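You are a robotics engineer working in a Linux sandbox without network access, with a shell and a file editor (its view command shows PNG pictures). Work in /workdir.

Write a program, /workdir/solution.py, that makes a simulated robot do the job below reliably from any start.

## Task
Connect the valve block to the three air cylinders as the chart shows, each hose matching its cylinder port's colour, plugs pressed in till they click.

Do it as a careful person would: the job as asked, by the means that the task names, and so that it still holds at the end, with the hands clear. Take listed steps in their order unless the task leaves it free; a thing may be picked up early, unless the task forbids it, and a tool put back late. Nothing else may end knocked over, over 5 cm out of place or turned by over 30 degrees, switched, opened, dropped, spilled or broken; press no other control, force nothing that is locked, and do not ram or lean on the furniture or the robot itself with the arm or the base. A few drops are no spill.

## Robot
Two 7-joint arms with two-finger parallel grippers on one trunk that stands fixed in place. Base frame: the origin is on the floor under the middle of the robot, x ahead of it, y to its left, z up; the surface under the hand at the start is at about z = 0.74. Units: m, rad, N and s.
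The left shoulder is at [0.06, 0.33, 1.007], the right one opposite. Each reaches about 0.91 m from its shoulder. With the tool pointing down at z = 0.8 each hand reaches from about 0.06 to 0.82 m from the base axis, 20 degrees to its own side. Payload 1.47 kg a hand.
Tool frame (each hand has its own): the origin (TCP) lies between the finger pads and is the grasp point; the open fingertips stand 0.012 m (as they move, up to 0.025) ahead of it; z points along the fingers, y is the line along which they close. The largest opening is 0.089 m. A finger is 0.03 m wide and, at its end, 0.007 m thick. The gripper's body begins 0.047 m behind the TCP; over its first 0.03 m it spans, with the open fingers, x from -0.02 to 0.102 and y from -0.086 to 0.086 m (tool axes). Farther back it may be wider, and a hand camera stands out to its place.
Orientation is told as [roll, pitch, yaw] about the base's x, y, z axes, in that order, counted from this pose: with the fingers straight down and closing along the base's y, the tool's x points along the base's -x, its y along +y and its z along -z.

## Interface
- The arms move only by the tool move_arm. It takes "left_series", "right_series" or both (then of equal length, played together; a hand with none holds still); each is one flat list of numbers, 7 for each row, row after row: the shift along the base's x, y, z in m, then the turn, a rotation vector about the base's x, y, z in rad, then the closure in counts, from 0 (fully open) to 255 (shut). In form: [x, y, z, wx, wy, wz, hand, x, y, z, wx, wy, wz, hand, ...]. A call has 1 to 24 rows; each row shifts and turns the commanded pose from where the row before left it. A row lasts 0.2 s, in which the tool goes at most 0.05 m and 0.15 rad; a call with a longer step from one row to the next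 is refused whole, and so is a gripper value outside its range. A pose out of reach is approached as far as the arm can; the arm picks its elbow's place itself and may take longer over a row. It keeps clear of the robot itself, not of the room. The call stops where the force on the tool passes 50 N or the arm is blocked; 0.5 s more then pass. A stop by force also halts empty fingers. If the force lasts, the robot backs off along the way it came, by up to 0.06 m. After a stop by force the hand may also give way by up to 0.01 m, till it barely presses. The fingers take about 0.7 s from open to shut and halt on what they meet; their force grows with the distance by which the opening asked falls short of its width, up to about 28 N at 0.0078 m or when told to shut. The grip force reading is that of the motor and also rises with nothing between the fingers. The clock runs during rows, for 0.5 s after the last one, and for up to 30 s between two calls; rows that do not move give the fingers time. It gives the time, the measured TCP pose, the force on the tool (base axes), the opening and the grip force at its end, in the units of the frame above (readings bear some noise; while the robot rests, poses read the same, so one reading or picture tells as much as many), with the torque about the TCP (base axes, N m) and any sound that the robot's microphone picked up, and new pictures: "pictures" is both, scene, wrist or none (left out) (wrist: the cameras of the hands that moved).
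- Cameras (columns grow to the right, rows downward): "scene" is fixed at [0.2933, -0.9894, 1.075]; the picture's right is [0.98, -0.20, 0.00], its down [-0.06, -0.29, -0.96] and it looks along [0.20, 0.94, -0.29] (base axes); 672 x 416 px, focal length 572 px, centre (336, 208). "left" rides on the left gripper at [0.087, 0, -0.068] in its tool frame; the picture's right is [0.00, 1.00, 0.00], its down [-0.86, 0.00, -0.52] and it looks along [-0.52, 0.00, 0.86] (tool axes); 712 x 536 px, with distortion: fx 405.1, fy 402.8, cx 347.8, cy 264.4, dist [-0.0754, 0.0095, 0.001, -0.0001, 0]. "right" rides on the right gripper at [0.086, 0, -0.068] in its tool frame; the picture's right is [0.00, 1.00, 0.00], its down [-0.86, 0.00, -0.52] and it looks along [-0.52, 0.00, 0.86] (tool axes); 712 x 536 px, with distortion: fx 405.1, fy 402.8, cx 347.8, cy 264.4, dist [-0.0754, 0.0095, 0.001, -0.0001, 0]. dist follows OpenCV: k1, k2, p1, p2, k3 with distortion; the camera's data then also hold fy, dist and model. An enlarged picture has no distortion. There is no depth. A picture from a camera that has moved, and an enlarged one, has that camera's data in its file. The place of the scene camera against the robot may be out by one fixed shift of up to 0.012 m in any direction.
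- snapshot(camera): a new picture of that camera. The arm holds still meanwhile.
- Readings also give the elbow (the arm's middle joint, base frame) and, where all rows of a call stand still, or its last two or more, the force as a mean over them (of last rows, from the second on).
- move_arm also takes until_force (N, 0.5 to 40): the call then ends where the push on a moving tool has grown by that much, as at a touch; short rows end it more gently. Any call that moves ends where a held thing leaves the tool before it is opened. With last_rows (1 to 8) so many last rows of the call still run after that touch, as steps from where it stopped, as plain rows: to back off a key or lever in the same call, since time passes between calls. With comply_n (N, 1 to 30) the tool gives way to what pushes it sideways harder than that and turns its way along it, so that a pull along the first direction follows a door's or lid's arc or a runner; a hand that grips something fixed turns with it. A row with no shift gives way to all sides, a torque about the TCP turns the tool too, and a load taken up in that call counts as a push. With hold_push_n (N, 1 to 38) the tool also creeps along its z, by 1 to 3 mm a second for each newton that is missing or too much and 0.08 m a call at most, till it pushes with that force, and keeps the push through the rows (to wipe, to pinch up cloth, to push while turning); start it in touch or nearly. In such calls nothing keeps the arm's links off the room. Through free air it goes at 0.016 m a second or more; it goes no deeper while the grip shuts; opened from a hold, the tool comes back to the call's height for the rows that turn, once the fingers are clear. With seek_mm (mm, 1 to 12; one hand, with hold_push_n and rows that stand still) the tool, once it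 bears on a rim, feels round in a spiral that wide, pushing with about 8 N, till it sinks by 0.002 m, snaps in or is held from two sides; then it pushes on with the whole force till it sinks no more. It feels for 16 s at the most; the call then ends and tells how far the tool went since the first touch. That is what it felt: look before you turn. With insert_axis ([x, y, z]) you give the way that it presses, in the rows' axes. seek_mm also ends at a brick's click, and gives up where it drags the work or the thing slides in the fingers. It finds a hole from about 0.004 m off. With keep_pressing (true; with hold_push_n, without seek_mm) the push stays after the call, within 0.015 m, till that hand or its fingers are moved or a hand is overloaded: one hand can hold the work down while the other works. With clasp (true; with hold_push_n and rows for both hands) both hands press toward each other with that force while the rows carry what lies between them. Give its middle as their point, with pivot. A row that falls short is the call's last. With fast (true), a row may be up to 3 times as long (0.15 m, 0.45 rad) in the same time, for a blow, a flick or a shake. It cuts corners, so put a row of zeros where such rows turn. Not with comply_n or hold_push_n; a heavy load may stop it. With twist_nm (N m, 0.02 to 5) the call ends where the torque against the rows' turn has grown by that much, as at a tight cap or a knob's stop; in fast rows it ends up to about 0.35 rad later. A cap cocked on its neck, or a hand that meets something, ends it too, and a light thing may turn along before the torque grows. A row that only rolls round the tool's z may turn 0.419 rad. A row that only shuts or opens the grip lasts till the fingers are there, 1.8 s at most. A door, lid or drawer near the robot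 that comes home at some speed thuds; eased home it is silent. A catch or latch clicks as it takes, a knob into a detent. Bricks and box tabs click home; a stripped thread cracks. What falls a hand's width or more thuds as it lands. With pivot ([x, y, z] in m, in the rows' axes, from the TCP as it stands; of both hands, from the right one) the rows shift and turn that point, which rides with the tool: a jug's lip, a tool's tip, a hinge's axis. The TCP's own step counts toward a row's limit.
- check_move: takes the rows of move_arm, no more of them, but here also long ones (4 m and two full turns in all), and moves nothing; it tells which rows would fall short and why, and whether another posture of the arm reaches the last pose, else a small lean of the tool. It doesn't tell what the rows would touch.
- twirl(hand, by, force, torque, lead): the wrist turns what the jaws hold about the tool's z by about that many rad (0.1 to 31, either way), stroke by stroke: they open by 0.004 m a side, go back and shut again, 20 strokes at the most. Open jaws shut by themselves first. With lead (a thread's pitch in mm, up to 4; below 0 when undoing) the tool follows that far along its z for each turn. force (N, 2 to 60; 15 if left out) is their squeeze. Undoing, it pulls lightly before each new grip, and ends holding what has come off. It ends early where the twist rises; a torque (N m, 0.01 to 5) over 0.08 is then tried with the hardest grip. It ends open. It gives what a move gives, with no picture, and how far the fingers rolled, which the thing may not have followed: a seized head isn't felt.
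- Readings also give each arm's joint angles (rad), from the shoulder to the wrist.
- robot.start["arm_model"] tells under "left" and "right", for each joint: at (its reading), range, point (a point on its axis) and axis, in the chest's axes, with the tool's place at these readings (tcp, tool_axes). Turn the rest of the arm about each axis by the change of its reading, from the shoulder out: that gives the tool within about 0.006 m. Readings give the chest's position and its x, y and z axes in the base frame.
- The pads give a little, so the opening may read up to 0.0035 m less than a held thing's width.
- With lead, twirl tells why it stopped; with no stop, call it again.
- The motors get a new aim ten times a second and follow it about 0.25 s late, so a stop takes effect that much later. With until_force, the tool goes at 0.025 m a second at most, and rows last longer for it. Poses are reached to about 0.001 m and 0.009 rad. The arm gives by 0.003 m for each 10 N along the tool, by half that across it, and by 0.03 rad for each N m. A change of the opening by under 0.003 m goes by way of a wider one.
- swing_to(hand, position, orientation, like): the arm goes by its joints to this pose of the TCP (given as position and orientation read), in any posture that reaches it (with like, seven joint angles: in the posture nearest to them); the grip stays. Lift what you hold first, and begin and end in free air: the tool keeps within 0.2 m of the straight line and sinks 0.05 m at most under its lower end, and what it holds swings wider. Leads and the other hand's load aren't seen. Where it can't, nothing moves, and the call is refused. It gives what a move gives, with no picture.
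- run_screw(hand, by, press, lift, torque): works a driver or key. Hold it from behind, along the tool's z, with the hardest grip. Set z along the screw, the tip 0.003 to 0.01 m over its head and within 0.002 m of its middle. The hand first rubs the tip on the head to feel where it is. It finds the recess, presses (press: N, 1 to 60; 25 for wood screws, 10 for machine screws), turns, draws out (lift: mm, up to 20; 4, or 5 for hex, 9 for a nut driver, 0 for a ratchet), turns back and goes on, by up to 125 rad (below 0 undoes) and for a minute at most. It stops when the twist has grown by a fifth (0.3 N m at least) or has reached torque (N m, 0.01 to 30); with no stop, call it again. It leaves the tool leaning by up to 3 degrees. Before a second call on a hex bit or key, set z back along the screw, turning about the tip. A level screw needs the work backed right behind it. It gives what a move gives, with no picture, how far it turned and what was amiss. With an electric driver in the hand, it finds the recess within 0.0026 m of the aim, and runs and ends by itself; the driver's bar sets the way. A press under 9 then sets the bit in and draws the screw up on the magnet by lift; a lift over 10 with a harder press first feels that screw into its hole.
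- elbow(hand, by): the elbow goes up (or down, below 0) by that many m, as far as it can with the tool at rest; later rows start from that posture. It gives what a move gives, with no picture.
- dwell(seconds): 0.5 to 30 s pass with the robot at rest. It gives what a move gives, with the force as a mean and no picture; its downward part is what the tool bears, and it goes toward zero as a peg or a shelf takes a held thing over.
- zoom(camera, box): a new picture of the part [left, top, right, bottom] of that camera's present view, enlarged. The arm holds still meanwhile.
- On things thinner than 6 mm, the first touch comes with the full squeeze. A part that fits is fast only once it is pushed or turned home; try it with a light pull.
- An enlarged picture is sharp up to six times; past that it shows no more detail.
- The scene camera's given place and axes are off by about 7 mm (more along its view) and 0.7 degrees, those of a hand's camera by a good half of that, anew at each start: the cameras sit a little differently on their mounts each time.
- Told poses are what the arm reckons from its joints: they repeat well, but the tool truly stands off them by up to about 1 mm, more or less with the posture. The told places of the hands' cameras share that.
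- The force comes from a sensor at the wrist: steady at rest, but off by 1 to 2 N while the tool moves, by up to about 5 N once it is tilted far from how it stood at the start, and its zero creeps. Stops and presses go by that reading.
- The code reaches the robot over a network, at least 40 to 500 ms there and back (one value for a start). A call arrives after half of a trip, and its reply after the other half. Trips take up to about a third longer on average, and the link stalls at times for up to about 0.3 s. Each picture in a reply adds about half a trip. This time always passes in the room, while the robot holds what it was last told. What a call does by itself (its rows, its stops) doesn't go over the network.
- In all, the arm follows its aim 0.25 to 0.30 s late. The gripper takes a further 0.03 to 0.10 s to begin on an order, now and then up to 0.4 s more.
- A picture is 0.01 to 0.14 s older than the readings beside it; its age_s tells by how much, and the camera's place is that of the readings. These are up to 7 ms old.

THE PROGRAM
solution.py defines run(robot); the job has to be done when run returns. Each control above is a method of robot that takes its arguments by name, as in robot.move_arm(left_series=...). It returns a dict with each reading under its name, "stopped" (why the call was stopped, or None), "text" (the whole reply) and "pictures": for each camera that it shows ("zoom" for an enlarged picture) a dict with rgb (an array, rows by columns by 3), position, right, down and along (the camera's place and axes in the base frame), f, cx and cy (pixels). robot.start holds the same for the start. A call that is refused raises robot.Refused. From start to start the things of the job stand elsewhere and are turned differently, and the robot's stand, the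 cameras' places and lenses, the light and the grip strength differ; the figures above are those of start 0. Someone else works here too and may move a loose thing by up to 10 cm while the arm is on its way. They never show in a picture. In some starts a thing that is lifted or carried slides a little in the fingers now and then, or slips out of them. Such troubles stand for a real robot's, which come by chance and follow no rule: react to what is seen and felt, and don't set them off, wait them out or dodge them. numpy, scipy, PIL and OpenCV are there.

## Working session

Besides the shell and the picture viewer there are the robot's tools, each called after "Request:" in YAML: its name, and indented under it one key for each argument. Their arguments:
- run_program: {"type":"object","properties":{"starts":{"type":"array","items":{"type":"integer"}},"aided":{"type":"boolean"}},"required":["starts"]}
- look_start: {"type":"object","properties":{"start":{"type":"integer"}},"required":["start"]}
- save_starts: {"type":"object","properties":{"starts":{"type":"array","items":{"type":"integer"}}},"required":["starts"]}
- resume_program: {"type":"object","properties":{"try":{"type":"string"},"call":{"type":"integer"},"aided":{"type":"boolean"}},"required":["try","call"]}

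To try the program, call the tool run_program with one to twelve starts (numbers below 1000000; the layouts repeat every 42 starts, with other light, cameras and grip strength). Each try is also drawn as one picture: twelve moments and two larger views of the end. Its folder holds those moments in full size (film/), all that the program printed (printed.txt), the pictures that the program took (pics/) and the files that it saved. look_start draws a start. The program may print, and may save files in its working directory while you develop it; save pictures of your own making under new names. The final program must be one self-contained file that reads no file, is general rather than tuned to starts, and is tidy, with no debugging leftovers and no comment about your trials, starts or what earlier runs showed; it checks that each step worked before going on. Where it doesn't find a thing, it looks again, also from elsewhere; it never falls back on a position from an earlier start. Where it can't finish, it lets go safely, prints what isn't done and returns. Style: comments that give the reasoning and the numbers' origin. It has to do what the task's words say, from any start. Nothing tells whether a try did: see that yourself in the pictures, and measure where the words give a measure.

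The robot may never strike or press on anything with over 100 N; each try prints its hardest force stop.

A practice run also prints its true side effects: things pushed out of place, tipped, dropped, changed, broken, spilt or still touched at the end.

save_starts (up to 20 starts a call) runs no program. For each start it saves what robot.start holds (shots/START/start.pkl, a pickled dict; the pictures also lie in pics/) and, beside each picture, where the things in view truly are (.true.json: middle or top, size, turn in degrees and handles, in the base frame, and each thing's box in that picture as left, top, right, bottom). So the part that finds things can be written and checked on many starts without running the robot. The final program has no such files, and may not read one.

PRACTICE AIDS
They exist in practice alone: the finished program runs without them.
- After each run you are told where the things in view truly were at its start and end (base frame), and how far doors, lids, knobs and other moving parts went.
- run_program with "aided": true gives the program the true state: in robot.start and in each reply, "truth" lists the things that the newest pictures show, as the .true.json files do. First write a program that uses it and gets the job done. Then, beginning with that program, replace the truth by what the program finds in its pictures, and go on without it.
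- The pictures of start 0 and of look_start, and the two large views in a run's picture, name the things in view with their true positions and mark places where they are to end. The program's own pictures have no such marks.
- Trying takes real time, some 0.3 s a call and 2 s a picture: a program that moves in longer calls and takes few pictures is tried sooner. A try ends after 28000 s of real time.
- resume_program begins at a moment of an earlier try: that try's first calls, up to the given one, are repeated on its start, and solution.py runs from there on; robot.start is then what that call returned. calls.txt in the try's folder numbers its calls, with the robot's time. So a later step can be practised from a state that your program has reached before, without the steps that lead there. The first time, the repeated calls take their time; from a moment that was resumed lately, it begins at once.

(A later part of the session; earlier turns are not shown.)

```bash
cd /workdir/dev; cat p/d_arm.py
```

```text
# ---------------------------------------------------------------- moving the arms

class Link:
    """The robot's controls, with the latest readings kept at hand."""

    def __init__(self, robot):
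        self.robot, self.readings = robot, dict(robot.start)

    def call(self, control, **arguments):
        try:
            reply = getattr(self.robot, control)(**arguments)
        except self.robot.Refused as refusal:
            raise Trouble(f"{control} was refused: {refusal}") from None
        self.readings.update(reply)
        return reply


class Arm:
    """One arm. Long moves go by its joints, in a posture that is worked out and checked here,
    because long rows let the elbow drift down toward the table; short moves go by rows."""

    # The weights keep the elbow up (joint 3) and the wrist unflipped (joints 5 and 7).
    POSTURE = np.array([0, 0, 1.0, 0, 0.25, 0, 0.1])
    LINK_RADII = np.array([0.075] * 4 + [0.06] * 3 + [0.05] * 2)
    CORNERS = np.array([corner for box in hand_boxes(0.03) for corner in itertools.product(*box.T)])

    def __init__(self, link, room, name):
        self.link, self.room, self.name = link, room, name
        self.side = 1 if name == "left" else -1
        start = link.robot.start
        model, chest = start["arm_model"][name], np.array(start["chest position"])
        self.at = np.array(model["at"])
        self.low, self.high = np.array(model["range"]).T
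        self.points, self.axes = np.array(model["point"]) + chest, unit(model["axis"])
        self.tool = np.array(model["tcp"]) + chest, np.array(model["tool_axes"]).T
        self.closure = 0
        self.camera, self.other = Camera(), None
        self.chance = np.random.default_rng(0)

    def reading(self, name):
        return np.array(self.link.readings[f"{self.name}_{name}"], float)

    def pose(self):
        angles = Rotation.from_euler("xyz", self.reading("orientation"))
        told = self.reading("position"), angles.as_matrix() @ DOWN
        return corrected(told, self.screws(self.joints()), self.camera.error[6:])

    def screws(self, joints):
        """For each joint, how the last link turns and shifts per radian."""
        _, points, axes = self.forward(joints)
        return np.hstack([axes, np.cross(points, axes)])

    def joints(self):
        return self.reading("joint angles")

    def width(self):
        return float(self.reading("gripper_width"))

    def forward(self, joints):
        """The tool's pose and each joint's point and axis at these angles."""
        spin, shift, points, axes = np.eye(3), np.zeros(3), [], []
        for point, axis, angle in zip(self.points, self.axes, joints - self.at):
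            points.append(spin @ point + shift)
            axes.append(spin @ axis)
            step = turn(axes[-1] * angle)
            spin, shift = step @ spin, step @ (shift - points[-1]) + points[-1]
        return (spin @ self.tool[0] + shift, spin @ self.tool[1]), np.array(points), np.array(axes)

    def solve(self, pose, seed=None):
        """Joint angles for the pose by damped least squares, or None if it is out of reach."""
        wrist = pose[0] - 0.25 * pose[1][:, 2] - self.points[0]
        if norm(wrist) > 0.74:
            return None
        if seed is None:
            heading = np.arctan2(wrist[1], wrist[0]) * self.axes[0, 2]
            seed = np.array([heading, 0.3, 0, 1.9, 0, 0.5, 0])
        joints = seed
        for count in range(50):
            (position, axes), points, joint_axes = self.forward(joints)
            error = np.concatenate([pose[0] - position,
                                    0.3 * cv2.Rodrigues(pose[1] @ axes.T)[0].ravel()])
            jacobian = np.vstack([np.cross(joint_axes, position - points).T, 0.3 * joint_axes.T])
            damping = max(1e-3 * 0.6 ** count, 1e-6)
            step = np.linalg.solve(jacobian.T @ jacobian + damping * np.diag(self.POSTURE + 0.5),
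                                   jacobian.T @ error - damping * self.POSTURE * joints)
            size = np.abs(step).max()
            joints = np.clip(joints + step * min(1, 0.4 / max(size, 1e-9)),
                             self.low + 0.12, self.high - 0.12)
            if count > 10 and size < 5e-3:
                break
        return joints if norm(error) < 1e-3 else None

    def shapes(self, path):
        """For many postures at once: the tool's positions and axes, and the middles of spheres
        (LINK_RADII) that hold the arm from its elbow to the flange."""
        path = np.reshape(path, (-1, 7))
        spin, shift, points = np.eye(3)[None], np.zeros((1, 3)), []
        for point, axis, angles in zip(self.points, self.axes, (path - self.at).T):
            points.append(spin @ point + shift)
            spin = spin @ Rotation.from_rotvec(np.outer(angles, axis)).as_matrix()
            shift = points[-1] - spin @ point
        position, axes = spin @ self.tool[0] + shift, spin @ self.tool[1]
        back = [position - behind * axes[..., 2] for behind in (0.24, 0.19)]
        return position, axes, np.stack([*np.linspace(points[3], points[4], 7), *back], 1)

    def link_gaps(self, middles):
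        """The room left between the links and the fixed things, for each posture."""
        return (self.room.gaps(middles).reshape(len(middles), -1) - self.LINK_RADII).min(1)

    def gaps(self, position, axes, middles):
        """The room left between this arm and the fixed things or the other arm."""
        hand = position[:, None] + self.CORNERS @ axes.transpose(0, 2, 1)
        fixed = np.minimum(self.room.gaps(hand).reshape(len(hand), -1).min(1),
                           self.link_gaps(middles))
        posts = norm(hand_spheres(position, axes)[:, :, None] - self.room.posts).min(2, initial=9)
        fixed = np.minimum(fixed, (posts - HAND_RADII).min(1) - BARREL_R)
        other = self.other.shapes(self.other.joints())
        theirs = np.concatenate([other[2], hand_spheres(*other[:2])], 1)[0]
        mine = np.concatenate([middles, hand_spheres(position, axes)], 1)
        radii = np.append(self.LINK_RADII, HAND_RADII)
        apart = norm(mine[:, :, None] - theirs) - radii[:, None] - radii
        return np.minimum(fixed, apart.min((1, 2)) - 0.02)

    def path_cost(self, path, wish):
        """What speaks against swinging through these postures; 100 or more forbids it."""
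        steps = [np.linspace(a, b, 2 + int(np.abs(b - a).max() / 0.05))[1:]
                 for a, b in zip(path, path[1:])]
        position, axes, middles = self.shapes(np.concatenate([path[:1]] + steps))
        gaps = self.gaps(position, axes, middles)
        # No nearer to anything than at the two ends, and in between 0.03 m off if possible.
        least = min(0.012, gaps[0] - 0.003, gaps[-1] - 0.003)
        lengths = np.append(0, norm(np.diff(position, axis=0)) + 0.002)
        cost = 100 * (gaps.min() < least) + lengths @ (1 + 200 * np.maximum(0.03 - gaps, 0))
        cost += 0.05 * sum(np.abs(b - a).max() + 1 for a, b in zip(path, path[1:]))
        cost += lengths @ self.room.brushing(position, axes, middles)
        return cost + (lengths @ wish(position, axes) if wish else 0)

    def travel(self, pose, joints=None, wish=None):
        """Swing to the pose, straight or by way of the one or two poses that cost least."""
        start = self.joints()
        joints = self.solve(pose) if joints is None else joints
        if joints is None:
            raise Trouble(f"the {self.name} arm does not reach there")
        paths = [(self.path_cost(np.array([start, joints]), wish), [(pose, joints)])]
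        direct = norm(pose[0] - self.pose()[0]) + 0.05 * np.abs(joints - start).max()
        for count in range(60):
            if min(cost for cost, _ in paths) < 1.3 * direct + 0.15 + 0.003 * count:
                break
            stops = []
            shift = self.chance.normal(0, 0.05, 3) + 0.05 * Z
            for share in ([0.5], [0.15, 0.85], [0.3, 0.7])[count % 3]:
                seed = start + share * (joints - start)
                position, axes = self.forward(seed)[0]
                position = position + shift + self.chance.normal(0, 0.03, 3)
                stops.append(((position, axes), self.solve((position, axes), seed)))
            if all(stop[1] is not None for stop in stops):
                stops.append((pose, joints))
                paths.append((self.path_cost(np.array([start] + [q for _, q in stops]), wish), stops))
        cost, stops = min(paths, key=lambda path: path[0])
        if cost >= 100:
            raise Trouble(f"the {self.name} arm has no free way there")
        for stop in stops:
            self.swing(*stop)

    def swing(self, pose, joints):
        position, axes = corrected(pose, self.screws(joints), -self.camera.error[6:])
        angles = Rotation.from_matrix(axes @ DOWN).as_euler("xyz")
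        reply = self.link.call("swing_to", hand=self.name, position=position.tolist(),
                               orientation=angles.tolist(), like=joints.tolist())
        if reply["stopped"] or norm(self.pose()[0] - pose[0]) > 0.01:
            raise Trouble(f"the {self.name} arm was stopped on its way")

    def rows(self, rows, **options):
        series = [float(v) for row in rows for v in (*row, self.closure)]
        return self.link.call("move_arm", **{f"{self.name}_series": series}, **options)

    def slide(self, position, axes=None, step=0.02, **options):
        """A short straight move by rows."""
        here, now = self.pose()
        change = np.concatenate([position - here, turn_between(now, now if axes is None else axes)])
        count = int(np.clip(np.ceil(max(norm(change[:3]) / step, norm(change[3:]) / 0.1)), 1, 24))
        return self.rows([change / count] * count, **options)

    def grip(self, width):
        """Open to that width (0.089 m over 255 counts, less steep near shut) or, with 0, shut."""
        self.closure = int(np.clip(round(255 - width / 0.00034), 0, 255))
        self.rows([np.zeros(6)])

    def holds(self):
        """Whether the shut fingers have something between them; a hose reads 0.003 m or more."""
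        return self.closure == 255 and self.width() > 0.0015

    def park(self):
        """Up and to the side, out of the other arm's way."""
        pose = np.array([0.30, 0.36 * self.side, 1.10]), leaning(0, 0)
        if norm(self.pose()[0] - pose[0]) > 0.02:
            self.travel(pose)

    def viewpoints(self, points, count, distances, lowest=45, known=0.0, blockers=NO_SPHERES):
        """Poses with their joint angles from which the camera places the points best.

        A view fixes a point across its line of sight, the better the nearer it is. Among drawn
        poses, at these distances and at least that many degrees above the points, the one is
        taken each time that shrinks the points' ellipsoids of doubt most."""
        poses, news = [], []
        hand = [(self.other.pose(), self.other.width())]
        for _ in range(500 if len(points) > 12 else 1200):
            target = points[self.chance.integers(len(points), size=4)].mean(0)
            rise = np.degrees(np.arcsin(self.chance.uniform(np.sin(np.radians(lowest)), 1)))
            away = about(Z, self.chance.uniform(-180, 180)) @ about(Y, -rise) @ X
            eye = target + self.chance.uniform(*distances) * away
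            pose = Camera.pose(eye, target, self.chance.uniform(-100, 100))
            if self.room.gaps(pose[0]) < 0.05 or norm(pose[0] - self.points[0]) > 0.95:
                continue
            rays, far = unit(points - eye), norm(points - eye)
            seen = Camera.shows(pose, points) & (self.room.reach(eye, rays, hand) > far - 0.005)
            offsets = blockers[:, :3] - eye
            along = np.clip(rays @ offsets.T, 0, far[:, None])
            seen &= (np.sum(offsets ** 2, 1) - 2 * along * (rays @ offsets.T) + along ** 2
                     > blockers[:, 3] ** 2).all(1)
            poses.append(pose)
            news.append((np.eye(3) - rays[:, None] * rays[:, :, None])
                        * (seen / far ** 2)[:, None, None])
        news, chosen, solved = np.array(news), [], {}
        known = known + np.eye(3) * 0.1 / np.mean(distances) ** 2 + 0 * news[0]
        for _ in range(count):
            gains = (np.linalg.slogdet(known + news)[1] - np.linalg.slogdet(known)[1]).mean(1)
            here, options = chosen[-1][1] if chosen else self.joints(), []
            for index in np.argsort(-gains)[:(gains > 0).sum()]:
                if index not in solved:
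                    solved[index] = self.free_posture(poses[index])
                if solved[index] is not None:
                    effort = np.abs(solved[index] - here).max() + self.POSTURE @ solved[index] ** 2
                    options.append((np.log(gains[index]) - 0.07 * effort, index))
                if len(options) == 10:
                    break
            if not options:
                break
            index = max(options)[1]
            chosen.append((poses[index], solved[index]))
            known, news[index] = known + news[index], 0
        return chosen

    def free_posture(self, pose, brushing=False):
        """Joint angles for the pose if they leave 0.03 m of room all round, else None."""
        joints = self.solve(pose)
        if joints is None:
            return None
        shapes = self.shapes(joints)
        free = self.gaps(*shapes)[0] > 0.03 and (brushing or not self.room.brushing(*shapes)[0])
        return joints if free else None

    def tour(self, viewpoints, point=None, radius=None):
        """Pictures from the viewpoints, the nearest first; enlarged round a point, if given."""
        views, viewpoints = [], list(viewpoints)
        while viewpoints:
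            viewpoints.sort(key=lambda stop: -np.abs(stop[1] - self.joints()).max())
            try:
                self.travel(*viewpoints.pop())
            except Trouble:
                continue                    # the other viewpoints may do
            views.append(self.close_up(point, radius) if radius else self.picture())
        return views

    def view(self, picture):
        hands = [(arm.pose(), arm.width()) for arm in (self, self.other)]
        view = View(picture, self.camera, self.pose()[1], self.screws(self.joints()), hands)
        return view.shade(self.room)

    def picture(self):
        return self.view(self.link.call("snapshot", camera=self.name)["pictures"][self.name])

    def close_up(self, point, radius):
        """An enlarged picture of what lies within that radius of the point."""
        lens = self.link.robot.start["pictures"][self.name]
        right, down, depth = Camera.slopes(self.pose(), point)
        half = np.clip(lens["f"] * radius / depth, 45, 260) * np.array([4 / 3, 1])
        middle = np.array([lens["cx"], lens["cy"]]) + lens["f"] * np.array([right, down])
        middle = np.clip(middle, half, lens["rgb"].shape[1::-1] - half)
        box = [int(v) for v in (*(middle - half), *(middle + half))]
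        return self.view(self.link.call("zoom", camera=self.name, box=box)["pictures"]["zoom"])
```

```bash
cd /workdir/dev; cat p/e_survey.py
```

```text
# ---------------------------------------------------------------- the fixture and the chart

def ring_score(view, colour, corner, cell, size):
    """A top view of how much a coloured ring is centred on each cell of the ports' plane."""
    top = view.flat(view.maps[colour], corner, cell * Y, cell * X, size)
    radius = norm(np.indices((21, 21)).T - 10) * cell
    ring = (radius > HOLE_R + 0.002) & (radius < RING_R - 0.001)
    around = (radius > RING_R + 0.002) & (radius < RING_R + 0.006)
    return cv2.filter2D(top, -1, ring / ring.sum() - around / around.sum())


def find_fixture(view):
    """The fixture's (x, y, yaw) from the pattern of its six rings."""
    corner, cell, size = np.array([0.2, -0.5, PORT_Z]), 0.002, (500, 400)
    scores = {colour: ring_score(view, colour, corner, cell, size) for colour in COLOURS}
    best = (0.0, None)
    for yaw in np.radians(np.arange(-30, 31, 2)):
        total = 0
        for (colour, _), (x, y) in PORTS.items():
            if colour in scores:
                row, column, _ = turn(yaw * Z) @ (x, y, 0) / cell
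                total += cv2.warpAffine(scores[colour], np.float32([[1, 0, -column], [0, 1, -row]]),
                                        size) / 6
        row, column = np.unravel_index(total.argmax(), total.shape)
        if total.max() > best[0]:
            best = (total.max(), np.array([corner[0] + row * cell, corner[1] + column * cell, yaw]))
    if best[0] < 0.7:                       # at least five of the rings have to be there
        raise Trouble("the cylinders are not in view")
    return best[1]


def port_pixel(view, kind, port):
    """Where the picture shows a port's ring or hole; NaN if it is not plainly seen."""
    cell, radius, unseen = 0.0004, HOLE_R if kind == "valve" else RING_R, np.full(2, np.nan)
    for slack in (0.009, 0.004, 0.003):
        half = int((radius + slack) / cell)
        grid = (np.indices((2 * half + 1,) * 2).transpose(1, 2, 0) - half) * cell
        points = port + np.concatenate([grid, 0 * grid[..., :1]], -1)
        light, distance = view.sample(view.light, points, np.nan), norm(grid)
        if np.isnan(light).any():
            return unseen
        if kind == "valve":
            share = np.clip((1 - light / np.percentile(light, 70) - 0.2) / 0.35, 0, 1)
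        else:
            share = np.clip((view.sample(view.maps[kind], points) - 0.35) / 0.5, 0, 1)
            share[distance < (RING_R - slack - 0.001)] = 1
        share *= distance < radius + slack
        if share.sum() < 20:
            return unseen
        port = port + np.append(np.tensordot(share, grid, 2) / share.sum(), 0)
    # A hose across the port, or a finger before it, spoils the round outline.
    wrong = np.abs(share - (distance < radius))[np.abs(distance - radius) > 0.0012]
    whole = wrong.sum() * cell ** 2 < 0.04 * np.pi * radius ** 2
    return view.project(port)[0] if whole else unseen


def calibrate(views, place):
    """Fit the fixture's place, the cameras' mounts and the joints' zeros to the ports seen."""
    cameras = list(dict.fromkeys(view.camera for view in views))
    # The task puts a camera off by about 4 mm and 0.4 degrees and the tool by about 1 mm,
    # which is what 1.5 mrad in each joint makes.
    expected = [0.004] * 3 + [0.007] * 3 + [0.0015] * 7

    def settle(values):
        for camera, error in zip(cameras, values[3:].reshape(len(cameras), -1)):
            camera.error = error.copy()
        for view in views:
            view.aim()
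        axes = turn(values[2] * Z)
        return np.array([np.append(values[:2], PORT_Z) + axes @ (*xy, 0) for xy in PORTS.values()])

    def misses(values):
        """In units of the 0.3 pixels to which a port is read."""
        ports = settle(values)
        errors = (np.array([view.project(ports)[0] for view in views])[seen] - pixels[seen]) / 0.3
        return np.append(errors, values[3:].reshape(len(cameras), -1) / expected)

    values = np.concatenate([place] + [camera.error for camera in cameras])
    for _ in range(3):
        ports = settle(values)
        pixels = np.array([[port_pixel(view, key[0], port) for key, port in zip(PORTS, ports)]
                           for view in views])
        seen = np.isfinite(pixels[..., 0])
        for camera in cameras:
            if sum(row.sum() >= 3 for row, view in zip(seen, views) if view.camera is camera) < 5:
                raise Trouble("too few ports were seen")
        values = least_squares(misses, values, loss="soft_l1", f_scale=2, x_scale=0.001).x
    if np.median(np.abs(misses(values))) > 2:
        raise Trouble("the ports do not fit the fixture's measures")
    return values[:3]


class Chart:
    """The chart: a board that leans on the table, with a dot for each port and a line for
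    each hose. Places on it are in m from its lower left corner."""

    WIDTH, HEIGHT, LEAN = 0.42, 0.30, 28.5
    DOTS = {("valve", k): (0.040 + 0.0359 * k, 0.0654) for k in range(6)}
    DOTS.update({(colour, k): (0.0475 + 0.082 * k, height)
                 for colour, height in (("blue", 0.148), ("red", 0.220)) for k in range(3)})

    def __init__(self, view):
        """Find the board by its dots: the two outer red ones propose a pose, all twelve vote."""
        self.view = view
        dots = {colour: self.round_blobs(colour) for colour in COLOURS}
        dots["valve"] = np.concatenate([dots["red"], dots["blue"]])
        if min(len(found) for found in dots.values()) < 3:
            raise Trouble("the chart is not in view")

        def misses(pose):
            self.stand(pose)
            offsets = [view.project(self.point(*xy))[0] - dots[kind]
                       for (kind, _), xy in self.DOTS.items()]
            return np.concatenate([offset[norm(offset).argmin()] for offset in offsets])

        self.stand([0, 0, 0, self.LEAN])
        first, last = self.point(*self.DOTS["red", 0]), self.point(*self.DOTS["red", 2])
        proposals = []
        for left, right in itertools.permutations(view.at_height(dots["red"], first[2]), 2):
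            if abs(norm(right - left) - norm(last - first)) < 0.02:
                yaw = np.degrees(np.arctan2(right[0] - left[0], left[1] - right[1]))
                proposals.append([*(left - about(Z, yaw) @ first)[:2], yaw, self.LEAN])
        if not proposals:
            raise Trouble("the chart is not in view")
        pose = min(proposals, key=lambda pose: np.minimum(np.abs(misses(pose)), 10).sum())
        pose = least_squares(misses, pose, loss="cauchy", f_scale=2, x_scale=[1e-3, 1e-3, 1, 1]).x
        if (norm(misses(pose).reshape(-1, 2)) < 4).sum() < 9:
            raise Trouble("the chart's dots were not made out")
        self.hoses = self.lines()

    def round_blobs(self, colour):
        mask = (self.view.maps[colour] > 0.5).astype(np.uint8)
        thick = cv2.distanceTransform(mask, cv2.DIST_L2, 5) > 3.2      # lines are thinner
        _, _, stats, middles = cv2.connectedComponentsWithStats(thick.astype(np.uint8))
        return middles[stats[:, 2:4].max(1) < 18]

    def stand(self, pose):
        x, y, yaw, lean = pose
        self.corner = np.array([x, y, TABLE + 0.003])
        self.axes = about(Z, yaw) @ about(Y, lean) @ np.array([-Y, Z, -X]).T

    def point(self, along, up):
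        return self.corner + self.axes @ (along, up, 0)

    def lines(self):
        """The hoses as (colour, valve port, cylinder), all counted as they are drawn."""
        hoses, valves = [], set(range(6))
        for colour in COLOURS:
            drawn = np.zeros((6, 3))
            for valve, cylinder in np.ndindex(6, 3):
                line = np.linspace(self.point(*self.DOTS["valve", valve]),
                                   self.point(*self.DOTS[colour, cylinder]), 60)
                ink = [self.view.sample(self.view.maps[colour], line + shift * self.axes[:, 0])
                       for shift in (-0.0015, 0, 0.0015)]
                drawn[valve, cylinder] = (np.max(ink, 0) > 0.4).mean()
            choice = max(itertools.permutations(valves, 3), key=lambda c: drawn[c, range(3)].sum())
            if drawn[choice, range(3)].min() < 0.6:     # other lines cross it here and there
                raise Trouble("the chart's lines were not made out")
            hoses += [(colour, valve, cylinder) for cylinder, valve in enumerate(choice)]
            valves -= set(choice)
        return hoses

    def cylinder_order(self, views, room):
        """For each cylinder on the chart, the real one that bears the same name."""
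        cell = 0.0004
        along, up, _ = self.axes.T * cell
        drawn = [word(self.view, self.point(self.DOTS["red", k][0] - 0.040, 0.264), along, -up,
                      (200, 58)) for k in range(3)]
        real = [[word(view, room.place(0.144, PORTS["red", k][1] + 0.021, PORT_Z),
                      -cell * room.axes[:, 1], -cell * room.axes[:, 0], (105, 60)) for view in views]
                for k in range(3)]
        alike = (np.array(real) @ np.array(drawn).T).max(1).T
        order = max(itertools.permutations(range(3)), key=lambda o: alike[range(3), o].sum())
        # Only a plain match overrules the order in which they are drawn.
        return order if alike[range(3), order].sum() > np.trace(alike) + 0.5 else (0, 1, 2)


def word(view, corner, column_step, row_step, size):
    """The dark lettering in a field, cut out and scaled to a unit vector for comparing."""
    light = view.flat(view.light, corner, column_step, row_step, size)
    ink = np.clip(1 - light / max(np.percentile(light, 80), 1), 0, 1)
    rows, columns = np.nonzero(ink > 0.4)
    if len(rows) < 50:
        return np.zeros(32 * 8)
    ink = ink[rows.min():rows.max() + 1, columns.min():columns.max() + 1]
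    ink = cv2.resize(ink, (32, 8), interpolation=cv2.INTER_AREA).ravel()
    return unit(ink - ink.mean())
```

```bash
cd /workdir/dev; cat p/f_plugs.py p/g_plan.py
```

```text
# ---------------------------------------------------------------- plugs

class Plug:
    """A plug by its pin's tip and the way in which the pin points."""

    LENGTH = PIN_L + BARREL_L + SLEEVE_L
    MIDDLE = PIN_L + BARREL_L / 2

    def __init__(self, colour, tip, way, port=None):
        self.colour, self.tip, self.way = colour, np.array(tip, float), unit(way)
        self.port, self.misfit = port, 0.0

    def at(self, behind):
        """The point or points on its axis that far behind the tip."""
        return self.tip - np.multiply.outer(behind, self.way)

    def middle(self):
        return self.at(self.MIDDLE)

    def spheres(self):
        behind = np.array([.003, .009, .018, .025, .032, .038, .046])
        return np.column_stack([self.at(behind), [PIN_R] * 2 + [BARREL_R] * 4 + [.004]])

    def carried(self, pose):
        """This plug, given in the tool frame, in the base frame."""
        return Plug(self.colour, pose[0] + pose[1] @ self.tip, pose[1] @ self.way)

    def seen_from(self, pose):
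        """This plug in the frame of the tool at that pose."""
        return Plug(self.colour, (self.tip - pose[0]) @ pose[1], self.way @ pose[1])


# Points on a plug's outline as (behind the tip, sideways, toward the bulge of the end's ellipse),
# in mm. The rims are taken 40 degrees round, where neither the pin nor the sleeve covers them.
PIN_OUTLINE = np.array([(0.3, 0, -3.2), (3, 3.5, 0), (3, -3.5, 0), (9, 3.5, 0), (9, -3.5, 0)]) / 1000
BARREL_OUTLINE = np.array([(behind, sign * sideways, bulge) for sign in (1, -1)
                           for behind, sideways, bulge in ((14.3, 5.2, -4.4), (20, 7, 0), (36, 7, 0),
                                                           (41.7, 5.2, 4.4))]) / 1000


def plug_misfit(views, colour, tips, ways):
    """For many trial plugs, how badly each view's colours follow their outlines.

    One row for each view: about 0.5 for a true plug, NaN where the view shows too little."""
    misfits = []
    for view in views:
        sight = tips - Plug.MIDDLE * ways - view.position
        cos = np.sum(ways * unit(sight), 1)[:, None]        # above 0 when seen from behind
        sideways = unit(np.cross(ways, sight))
        frame = np.stack([-ways, sideways, np.sign(cos) * np.cross(sideways, ways)], 1)
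        pin = view.inside("brass", tips[:, None] + PIN_OUTLINE @ frame)
        pin[(PIN_L - PIN_OUTLINE[:, 0]) * np.sqrt(1 - cos ** 2) < 0.007 * cos] = np.nan
        barrel = view.inside(colour, tips[:, None] + BARREL_OUTLINE @ frame)
        core = np.minimum(view.inside(colour, tips - Plug.MIDDLE * ways) - 0.005, 0)
        core[np.abs(cos[:, 0]) > 0.8] = np.nan              # pin or sleeve stand before it
        # An edge is read to 0.6 pixels and the plug's sizes are good to 0.35 mm.
        noise = np.hypot(0.6 * norm(sight) / view.f, 0.00035)[:, None]
        off = np.clip(np.column_stack([pin, barrel, core]) / noise, -12, 12)
        # Colour beyond the outline counts little, since a neighbour may be the reason.
        cost = np.minimum(np.log1p(off ** 2), np.where(off > 0, 2, 9))
        known = np.isfinite(off)
        cost = np.where(known, cost, 0.8).mean(1)
        misfits.append(np.where(known.sum(1) >= 4, cost, np.nan))
    return np.array(misfits)


def mean_misfit(misfits, unseen):
    """The mean over the views; one more, imagined view keeps what few views show from winning."""
    return (np.nansum(misfits, 0) + unseen) / (np.isfinite(misfits).sum(0) + 1)


def fit_plug(views, guess, penalty, spread=0.002, swing=0.1, rounds=14):
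    """The plug near the guess that suits the views best, by drawing ever closer trials."""
    chance = np.random.default_rng(0)
    trials = np.append(guess.middle(), guess.way) + chance.normal(0, [spread] * 3 + [swing] * 3,
                                                                  (500, 6))
    for count in range(rounds):
        trials[:, 3:] = ways = unit(trials[:, 3:])
        tips = trials[:, :3] + Plug.MIDDLE * ways
        misfit = mean_misfit(plug_misfit(views, guess.colour, tips, ways), 2.0)
        best = np.argsort(misfit + penalty(tips, ways))[:25]
        plug = Plug(guess.colour, tips[best[0]], ways[best[0]], guess.port)
        plug.misfit = misfit[best[0]]
        # Differences among the best trials give steps that suit the shape of the valley.
        elite = trials[best]
        first, second, third = chance.integers(25, size=(3, 175))
        steps = 0.7 * (elite[second] - elite[third])
        steps += chance.normal(0, [0.0005] * 3 + [0.02] * 3, (175, 6)) * 0.85 ** count
        trials = np.vstack([elite, elite[first // 3] + steps])
    return plug


def sinking(room):
    """A penalty for trial plugs that stand inside the fixed things."""
    def penalty(tips, ways):
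        return sum(100 * np.maximum(radius - room.gaps(tips - behind * ways), 0)
                   for behind, radius in ((.002, PIN_R), (.018, BARREL_R), (.040, BARREL_R)))
    return penalty


def levelled(plug):
    """The plug exactly level on the table if it is within the reading's error of that."""
    heights = plug.at(np.array([PIN_L, PIN_L + BARREL_L]))[:, 2] - TABLE - BARREL_R
    if np.abs(heights).max() < 0.002:
        middle, plug.way = plug.middle(), unit(plug.way * (1, 1, 0))
        plug.tip = np.append(middle[:2], TABLE + BARREL_R) + Plug.MIDDLE * plug.way
    return plug


def standing(room, colour, key, rise=0.0):
    """A plug in that port, so far short of home."""
    return Plug(colour, room.ports[key] + (rise - PIN_L) * Z, -Z, key)


def rise_in_port(views, room, colour, key):
    """How far short of home the views put the plug in that port, and how badly that fits."""
    rises = np.arange(-0.001, 0.012, 0.0005)
    tips = standing(room, colour, key).tip + np.outer(rises, Z)
    misfit = mean_misfit(plug_misfit(views, colour, tips, 0 * tips - Z), 2.0)
    return rises[misfit.argmin()], misfit.min()


def find_plugs(views, room, colour, seated):
    """The loose plugs of that colour: thick patches on which the views agree, with a brass pin."""
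    spots = [np.zeros((0, 3))]
    for view in views:
        mask = (view.maps[colour] > 0.5).astype(np.uint8)
        thickness = cv2.distanceTransform(mask, cv2.DIST_L2, 5)
        peaks = np.argwhere((thickness >= cv2.dilate(thickness, np.ones((5, 5)))) & (thickness > 3.2))
        peaks = peaks[np.unique(peaks // 5, axis=0, return_index=True)[1], ::-1]
        points = view.at_height(peaks[:, None], np.arange(TABLE - 0.02, TABLE + 0.26, 0.002))
        spots.append(points.reshape(-1, 3))
    spots = np.concatenate(spots)
    lack = np.clip(6.5 - 1000 * np.array([view.inside(colour, spots) for view in views]), 0, 5)
    score = mean_misfit(lack, 3.5)
    spots = spots[np.argsort(score)[:(score < 2.8).sum()]]
    spots = spots[room.gaps(spots) > 0.003]
    for plug in seated:
        spots = spots[norm(spots - plug.middle()) > 0.016]
    plugs = []
    for _ in range(30):
        if not len(spots):
            break
        plug = fit_plug(views, Plug(colour, spots[0] + Plug.MIDDLE * Z, Z), sinking(room), 0.002, 50, 7)
        if plug.misfit < 2.5:
            plug = fit_plug(views, plug, sinking(room))
        taken = norm(spots - spots[0]) < 0.007
        pin = plug.at(np.array([.002, .006, .010]))
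        pinned = sum((view.inside("brass", pin) > 0).any() for view in views) >= 2
        if plug.misfit < 1.7 and pinned:
            plugs.append(plug)
            taken |= norm(spots[:, None] - plug.spheres()[2:6, :3]).min(1) < 0.008
        spots = spots[~taken]
    distinct = []
    for plug in sorted(plugs, key=lambda plug: plug.misfit):
        if all(norm(plug.at(.007) - other.at(.007)) > .005
               and norm(plug.middle() - other.middle()) > .010 for other in distinct):
            distinct.append(levelled(plug))
    return distinct


# ---------------------------------------------------------------- hoses

STEP = 0.006                    # a hose is followed in steps of this length
STIFFNESS = 5.0                 # the cost of one step's bend, per square radian
BENDS = np.array([(0, 0)] + [(size * np.cos(angle), size * np.sin(angle))
                             for size, count in ((0.1, 6), (0.22, 8), (0.42, 8))
                             for angle in np.arange(count) * 2 * np.pi / count])


class Trail:
    """The likeliest courses of the hose that leaves a plug, found by a beam search in space:
    each step costs for its bend and for the views that do not show the colour there."""

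    HALF = int(HOSE_L / STEP / 2)
    REST = HOSE_L - 2 * HALF * STEP

    def __init__(self, views, room, plug):
        points, ways, costs = plug.at(np.array([Plug.LENGTH])), -plug.way[None], np.zeros(1)
        self.layers = [(points, ways, costs, np.zeros(1, int))]
        for _ in range(2 * self.HALF):
            first = unit(np.cross(ways, (0.13, 0.07, 1)))
            frame = np.stack([first, np.cross(ways, first)], 1)
            ways = unit(ways[:, None] + BENDS @ frame)
            points = (points[:, None] + STEP * ways).reshape(-1, 3)
            costs = (costs[:, None] + STIFFNESS * norm(BENDS) ** 2).ravel()
            ways = ways.reshape(-1, 3)
            # Of the courses that end alike only the cheapest goes on.
            keep = self.thinned(np.hstack([points / 0.0012, ways / 0.2]), costs, 1)
            lack = 1.8 - 1000 * np.array([view.inside(plug.colour, points[keep]) for view in views])
            costs[keep] += mean_misfit(np.log1p(np.clip(lack, 0, 4) ** 2), 1.0)
            costs[keep] += 300 * np.maximum(0.001 - room.gaps(points[keep]), 0)
            # A limit for each neighbourhood leaves room for the other branch at a crossing.
            keep = keep[self.thinned(points[keep] / 0.008, costs[keep], 30)[:300]]
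            points, ways, costs = points[keep], ways[keep], costs[keep]
            self.layers.append((points, ways, costs, keep // len(BENDS)))

    @staticmethod
    def thinned(places, costs, limit):
        """The indices of the cheapest few in each unit cell, the cheapest first."""
        cells = np.floor(places).astype(np.int64) @ 1009 ** np.arange(places.shape[1])
        order = np.lexsort((costs, cells))
        rank = np.arange(len(order)) - np.searchsorted(cells[order], cells[order])
        order = order[rank < limit]
        return order[np.argsort(costs[order])]

    def course(self, step, index):
        points = []
        for layer in self.layers[step::-1]:
            points.append(layer[0][index])
            index = layer[3][index]
        return np.array(points[::-1])

    def alone(self):
        """Cost and course of the best whole hose, wherever it ends."""
        return self.layers[-1][2][0], self.course(len(self.layers) - 1, 0)

    def joined(self, other):
        """Cost and course of the best hose that meets the other trail half way."""
        (points, ways, costs, _), theirs = self.layers[self.HALF], other.layers[self.HALF]
        gap, way = theirs[0] - points[:, None], unit(ways[:, None] - theirs[1])
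        along = np.sum(gap * way, -1)
        total = (costs[:, None] + theirs[2] + ((along - self.REST) / 0.007) ** 2
                 + (norm(gap - along[..., None] * way) / 0.002) ** 2
                 + STIFFNESS * norm(ways[:, None] + theirs[1]) ** 2 / (1 + np.abs(along) / STEP))
        mine, its = np.unravel_index(total.argmin(), total.shape)
        return total.min(), np.concatenate([self.course(self.HALF, mine),
                                            other.course(self.HALF, its)[::-1]])


class Hose:
    """A hose: its one or two plugs found, its course from the first, and by what margin of cost
    this pairing of the plugs beats every other."""

    def __init__(self, plugs, course, margin):
        self.plugs, self.course, self.margin = plugs, course, margin
        self.colour = plugs[0].colour
        self.ports = [plug.port for plug in plugs if plug.port]

    def course_from(self, plug):
        """Its course from that plug's end; with None, from the end whose plug was not found."""
        return self.course if plug is self.plugs[0] else self.course[::-1]

    def spheres(self):
        points = np.concatenate([self.course, (self.course[1:] + self.course[:-1]) / 2])
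        return np.column_stack([points, np.full(len(points), HOSE_R)])

    def lies_under(self, other):
        """Whether the other hose is mostly the upper one where the two cross."""
        mine, its = (np.concatenate([hose.spheres()] + [plug.spheres() for plug in hose.plugs])
                     for hose in (self, other))
        above = its[:, 2] - mine[:, 2:3]
        crossing = (norm(its[:, :2] - mine[:, None, :2]) < 0.003) & (np.abs(above) < 0.02)
        return other is not self and above[crossing].sum() > 0


def pairings(items):
    """Every way of splitting the items into pairs and singles."""
    if not items:
        yield []
        return
    for partner in [None] + items[1:]:
        for others in pairings([item for item in items[1:] if item != partner]):
            yield [(items[0], partner)] + others


def find_hoses(views, room, plugs, expected):
    """Join the plugs into hoses; expected(first, second) tells what else speaks for a pair."""
    trails, parts = [Trail(views, room, plug) for plug in plugs], {}
    for first, trail in enumerate(trails):
        cost, course = trail.alone()
        parts[first, None] = cost / 2 + 12, course      # a plug that is not seen is rare
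        for second in range(first + 1, len(plugs)):
            cost, course = trail.joined(trails[second])
            parts[first, second] = cost - expected(plugs[first], plugs[second]), course
    totals = sorted(((sum(parts[pair][0] for pair in pairing), pairing)
                     for pairing in pairings(list(range(len(plugs))))), key=lambda total: total[0])
    least, best = totals[0]
    return [Hose([plugs[k] for k in pair if k is not None], parts[pair][1],
                 min((total - least for total, pairing in totals if pair not in pairing), default=99))
            for pair in best]


# ---------------------------------------------------------------- choosing grips and approaches

OPENING = 0.026                 # 6 mm of play on each side of a barrel
OUTLINE = hand_points(OPENING)
ANGLES = (56, 62, 68)           # between fingers and pin: with less the hand's body meets the hose,
#                                 with more it meets the fixture once the plug is upright
BEHIND = 0.0035                 # the pads keep off this much of the barrel, to let it go home
BITES = (0.009, 0.0072, 0.0056, 0.004)      # 0.0056 is the most that the table allows
HOVER = 0.02                    # height of the pin's tip over its port before the last descent


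def gripping(plug, angle, roll, behind, bite):
    """The tool's pose for a grip on the barrel.

    The tool leans back over the hose so that its z makes the angle with the pin, and is rolled
    round the plug. The pads' leading corner lies that far behind the barrel's face, and their
    lowest corner reaches by the bite past the barrel's axis."""
    way = plug.way
    up = about(way, roll) @ unit(Z + 1e-3 * X - way * (way @ (Z + 1e-3 * X)))
    cos, sin = np.cos(np.radians(angle)), np.sin(np.radians(angle))
    x, z = -sin * way - cos * up, cos * way - sin * up
    corner = plug.at(PIN_L + behind) + (max(0.030 * cos, 0) - bite) * up
    return corner + 0.015 * x - 0.025 * z, np.array([x, np.cross(z, x), z]).T


def crowding(pose, width, spheres):
    """How deep (m) the hand stands in the spheres."""
    if not len(spheres):
        return 0.0
    return max(0.0, (spheres[:, 3] - hand_gaps(pose, width, spheres[:, :3]).min(1)).max())


def grips(arm, plug, angles, behind, bites, solid, soft):
    """The free grips on a plug as (cost, pose, joints 0.05 m above it), the best first.

    Solid spheres (plugs) may not be met; soft ones (hoses) may be brushed, but not pinched.
    The first angle is the one wished for; the bite is the first that keeps the pads clear."""
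    solid, soft = (s[norm(s[:, :3] - plug.tip) < 0.3] for s in (solid, soft))
    both, found = np.concatenate([solid, soft]), []
    for angle, roll in itertools.product(angles, range(-180, 180, 15)):
        for bite in bites:
            pose = position, axes = gripping(plug, angle, roll, behind, bite)
            if axes[2, 2] < -0.45 and arm.room.gaps(position + OUTLINE @ axes.T).min() > 0.001:
                break
        else:
            continue
        above = [(position + height * Z, axes) for height in (0, 0.012, 0.025, 0.05)]
        if any(crowding(p, OPENING, solid) > 0.001 for p in above):
            continue
        if any(arm.room.gaps(p + OUTLINE @ axes.T).min() < 0.001 for p, _ in above[1:]):
            continue
        # What lies between the pads' faces would be taken along.
        local = np.abs((both[:, :3] - position) @ axes - (0, 0, 0.004)) - (.015, OPENING / 2, .021)
        if (both[:, 3] - local.max(1)).max(initial=0) > 0.001:
            continue
        joints = arm.solve(pose)
        high = None if joints is None else arm.solve(above[-1], joints)
        if high is None or arm.link_gaps(arm.shapes([joints, high])[2]).min() < 0.005:
            continue
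        cost = (abs(angle - angles[0]) / 20 + abs(axes[2, 1]) + 1.0 * (bite == bites[-1])
                + 60 * crowding(pose, OPENING, soft)
                + 200 * crowding(pose, OPENING, soft[norm(soft[:, :3] - position) < 0.04]))
        found.append((cost, pose, high))
    return sorted(found, key=lambda grip: grip[0])


def in_hand(colour, angle):
    """A plug in the tool frame, as the usual grip at that angle holds it."""
    plug = Plug(colour, np.zeros(3), X)
    return plug.seen_from(gripping(plug, angle, 0, BEHIND, 0.0056))


def centred(held):
    """A held plug moved into the middle plane between the pads, as closing them does."""
    return Plug(held.colour, held.tip * (1, 0, 1), held.way * (1, 0, 1))


def upright(held, tip, azimuth):
    """The tool's pose that stands the held plug upright with its tip there."""
    axes = leaning(azimuth, np.degrees(np.arctan2(-held.way[0], held.way[2])))
    return tip - axes @ held.tip, axes


def entries(arm, held, key, solid, soft, azimuths=range(-90, 91, 10)):
    """The free ways into a port as (cost, azimuth, outer point, joints there), the best first.

    The hand comes in like a spear from the outer point, so that it parts standing hoses
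    and can leave the same way."""
    port, found = arm.room.ports[key], []
    for azimuth in azimuths:
        back = -about(Z, azimuth) @ X
        outer = port + HOVER * Z + (0.05 if key[0] == "valve" else 0.11) * (back + 0.4 * Z)
        tips = [port - PIN_L * Z, port + HOVER * Z, (port + HOVER * Z + outer) / 2, outer]
        poses = [upright(held, tip, azimuth) for tip in tips]
        pins = np.linspace(tips[1], outer, 12)
        body = OUTLINE[OUTLINE[:, 2] < -0.02]
        gap = arm.room.gaps(poses[0][0] + body @ poses[0][1].T).min()
        if len(solid):
            gap = min(gap, (norm(pins[:, None] - solid[:, :3]) - solid[:, 3]).min() - BARREL_R,
                      *((hand_gaps(pose, OPENING, solid[:, :3]).min(1) - solid[:, 3]).min()
                        for pose in poses))
        low = arm.solve(poses[0]) if gap > 0.002 else None
        joints = None if low is None else arm.solve(poses[-1], low)
        if joints is None or np.abs(joints - low).max() > 0.9:
            continue
        if arm.link_gaps(arm.shapes([low, joints])[2]).min() < 0.005:
            continue
        brushed = sum((hand_gaps(pose, OPENING, soft[:, :3]).min(1) < 0.008).sum() for pose in poses)
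        wanted = -arm.side * (10 if key[0] == "valve" else 40)
        cost = 150 * max(0.012 - gap, 0) + 0.02 * brushed + abs(azimuth - wanted) / 100
        cost += 0.3 * np.abs(joints - low).max() + 0.5 * abs(low[2])
        found.append((cost, azimuth, outer, joints))
    return sorted(found, key=lambda entry: entry[0])


def level(held, goal):
    """The tool's pose that lays the held plug like the goal, fingers as steep as they can be."""
    def frame(way, down):
        side = unit(np.cross(way, down))
        return np.array([way, side, np.cross(way, side)]).T

    axes = frame(goal.way, -Z) @ frame(held.way, Z).T
    position = goal.tip - axes @ held.tip
    lowest = (position + OUTLINE @ axes.T)[:, 2].min()
    return position + max(TABLE + 0.002 - lowest, 0) * Z, axes


def resting_places(arm, colour, side, anchor, others):
    """Places for a plug on that side of the table where the arm can take it up again, the best
    first. The anchor is the port that holds its hose's other end, if any; others are spheres."""
    room, places = arm.room, []
    for _ in range(600):
        tip = room.place(arm.chance.uniform(-0.08, 0.2), side * arm.chance.uniform(0.17, 0.48),
                         TABLE + BARREL_R)
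        if anchor is None:
            way, cost = about(Z, arm.chance.uniform(-40, 40)) @ -X, 0
        else:
            # A hose lies slack, and stays put, if its plug points away at about 0.27 m.
            out, twist = (tip - anchor) * (1, 1, 0), arm.chance.uniform(-50, 50)
            way, cost = about(Z, twist) @ unit(out), ((norm(out) - 0.27) / 0.05) ** 2 + abs(twist) / 60
        plug = Plug(colour, tip, way)
        line = plug.at(np.array([0, 0.02, 0.04, 0.07, 0.11])) + 0.02 * Z
        free = min(norm(line[:3, None] - others[:, :3]).min(initial=9), 0.06)
        clear = min(room.gaps(line + 0.01 * Z).min(), 0.035)
        places.append((cost + 80 * (0.06 - free) + 200 * (0.035 - clear), plug))
    for _, plug in sorted(places, key=lambda place: place[0])[:150]:
        position, axes = gripping(plug, ANGLES[0], 0, BEHIND, 0.0056)
        if arm.free_posture((position + 0.04 * Z, axes), brushing=True) is not None:
            yield plug
```

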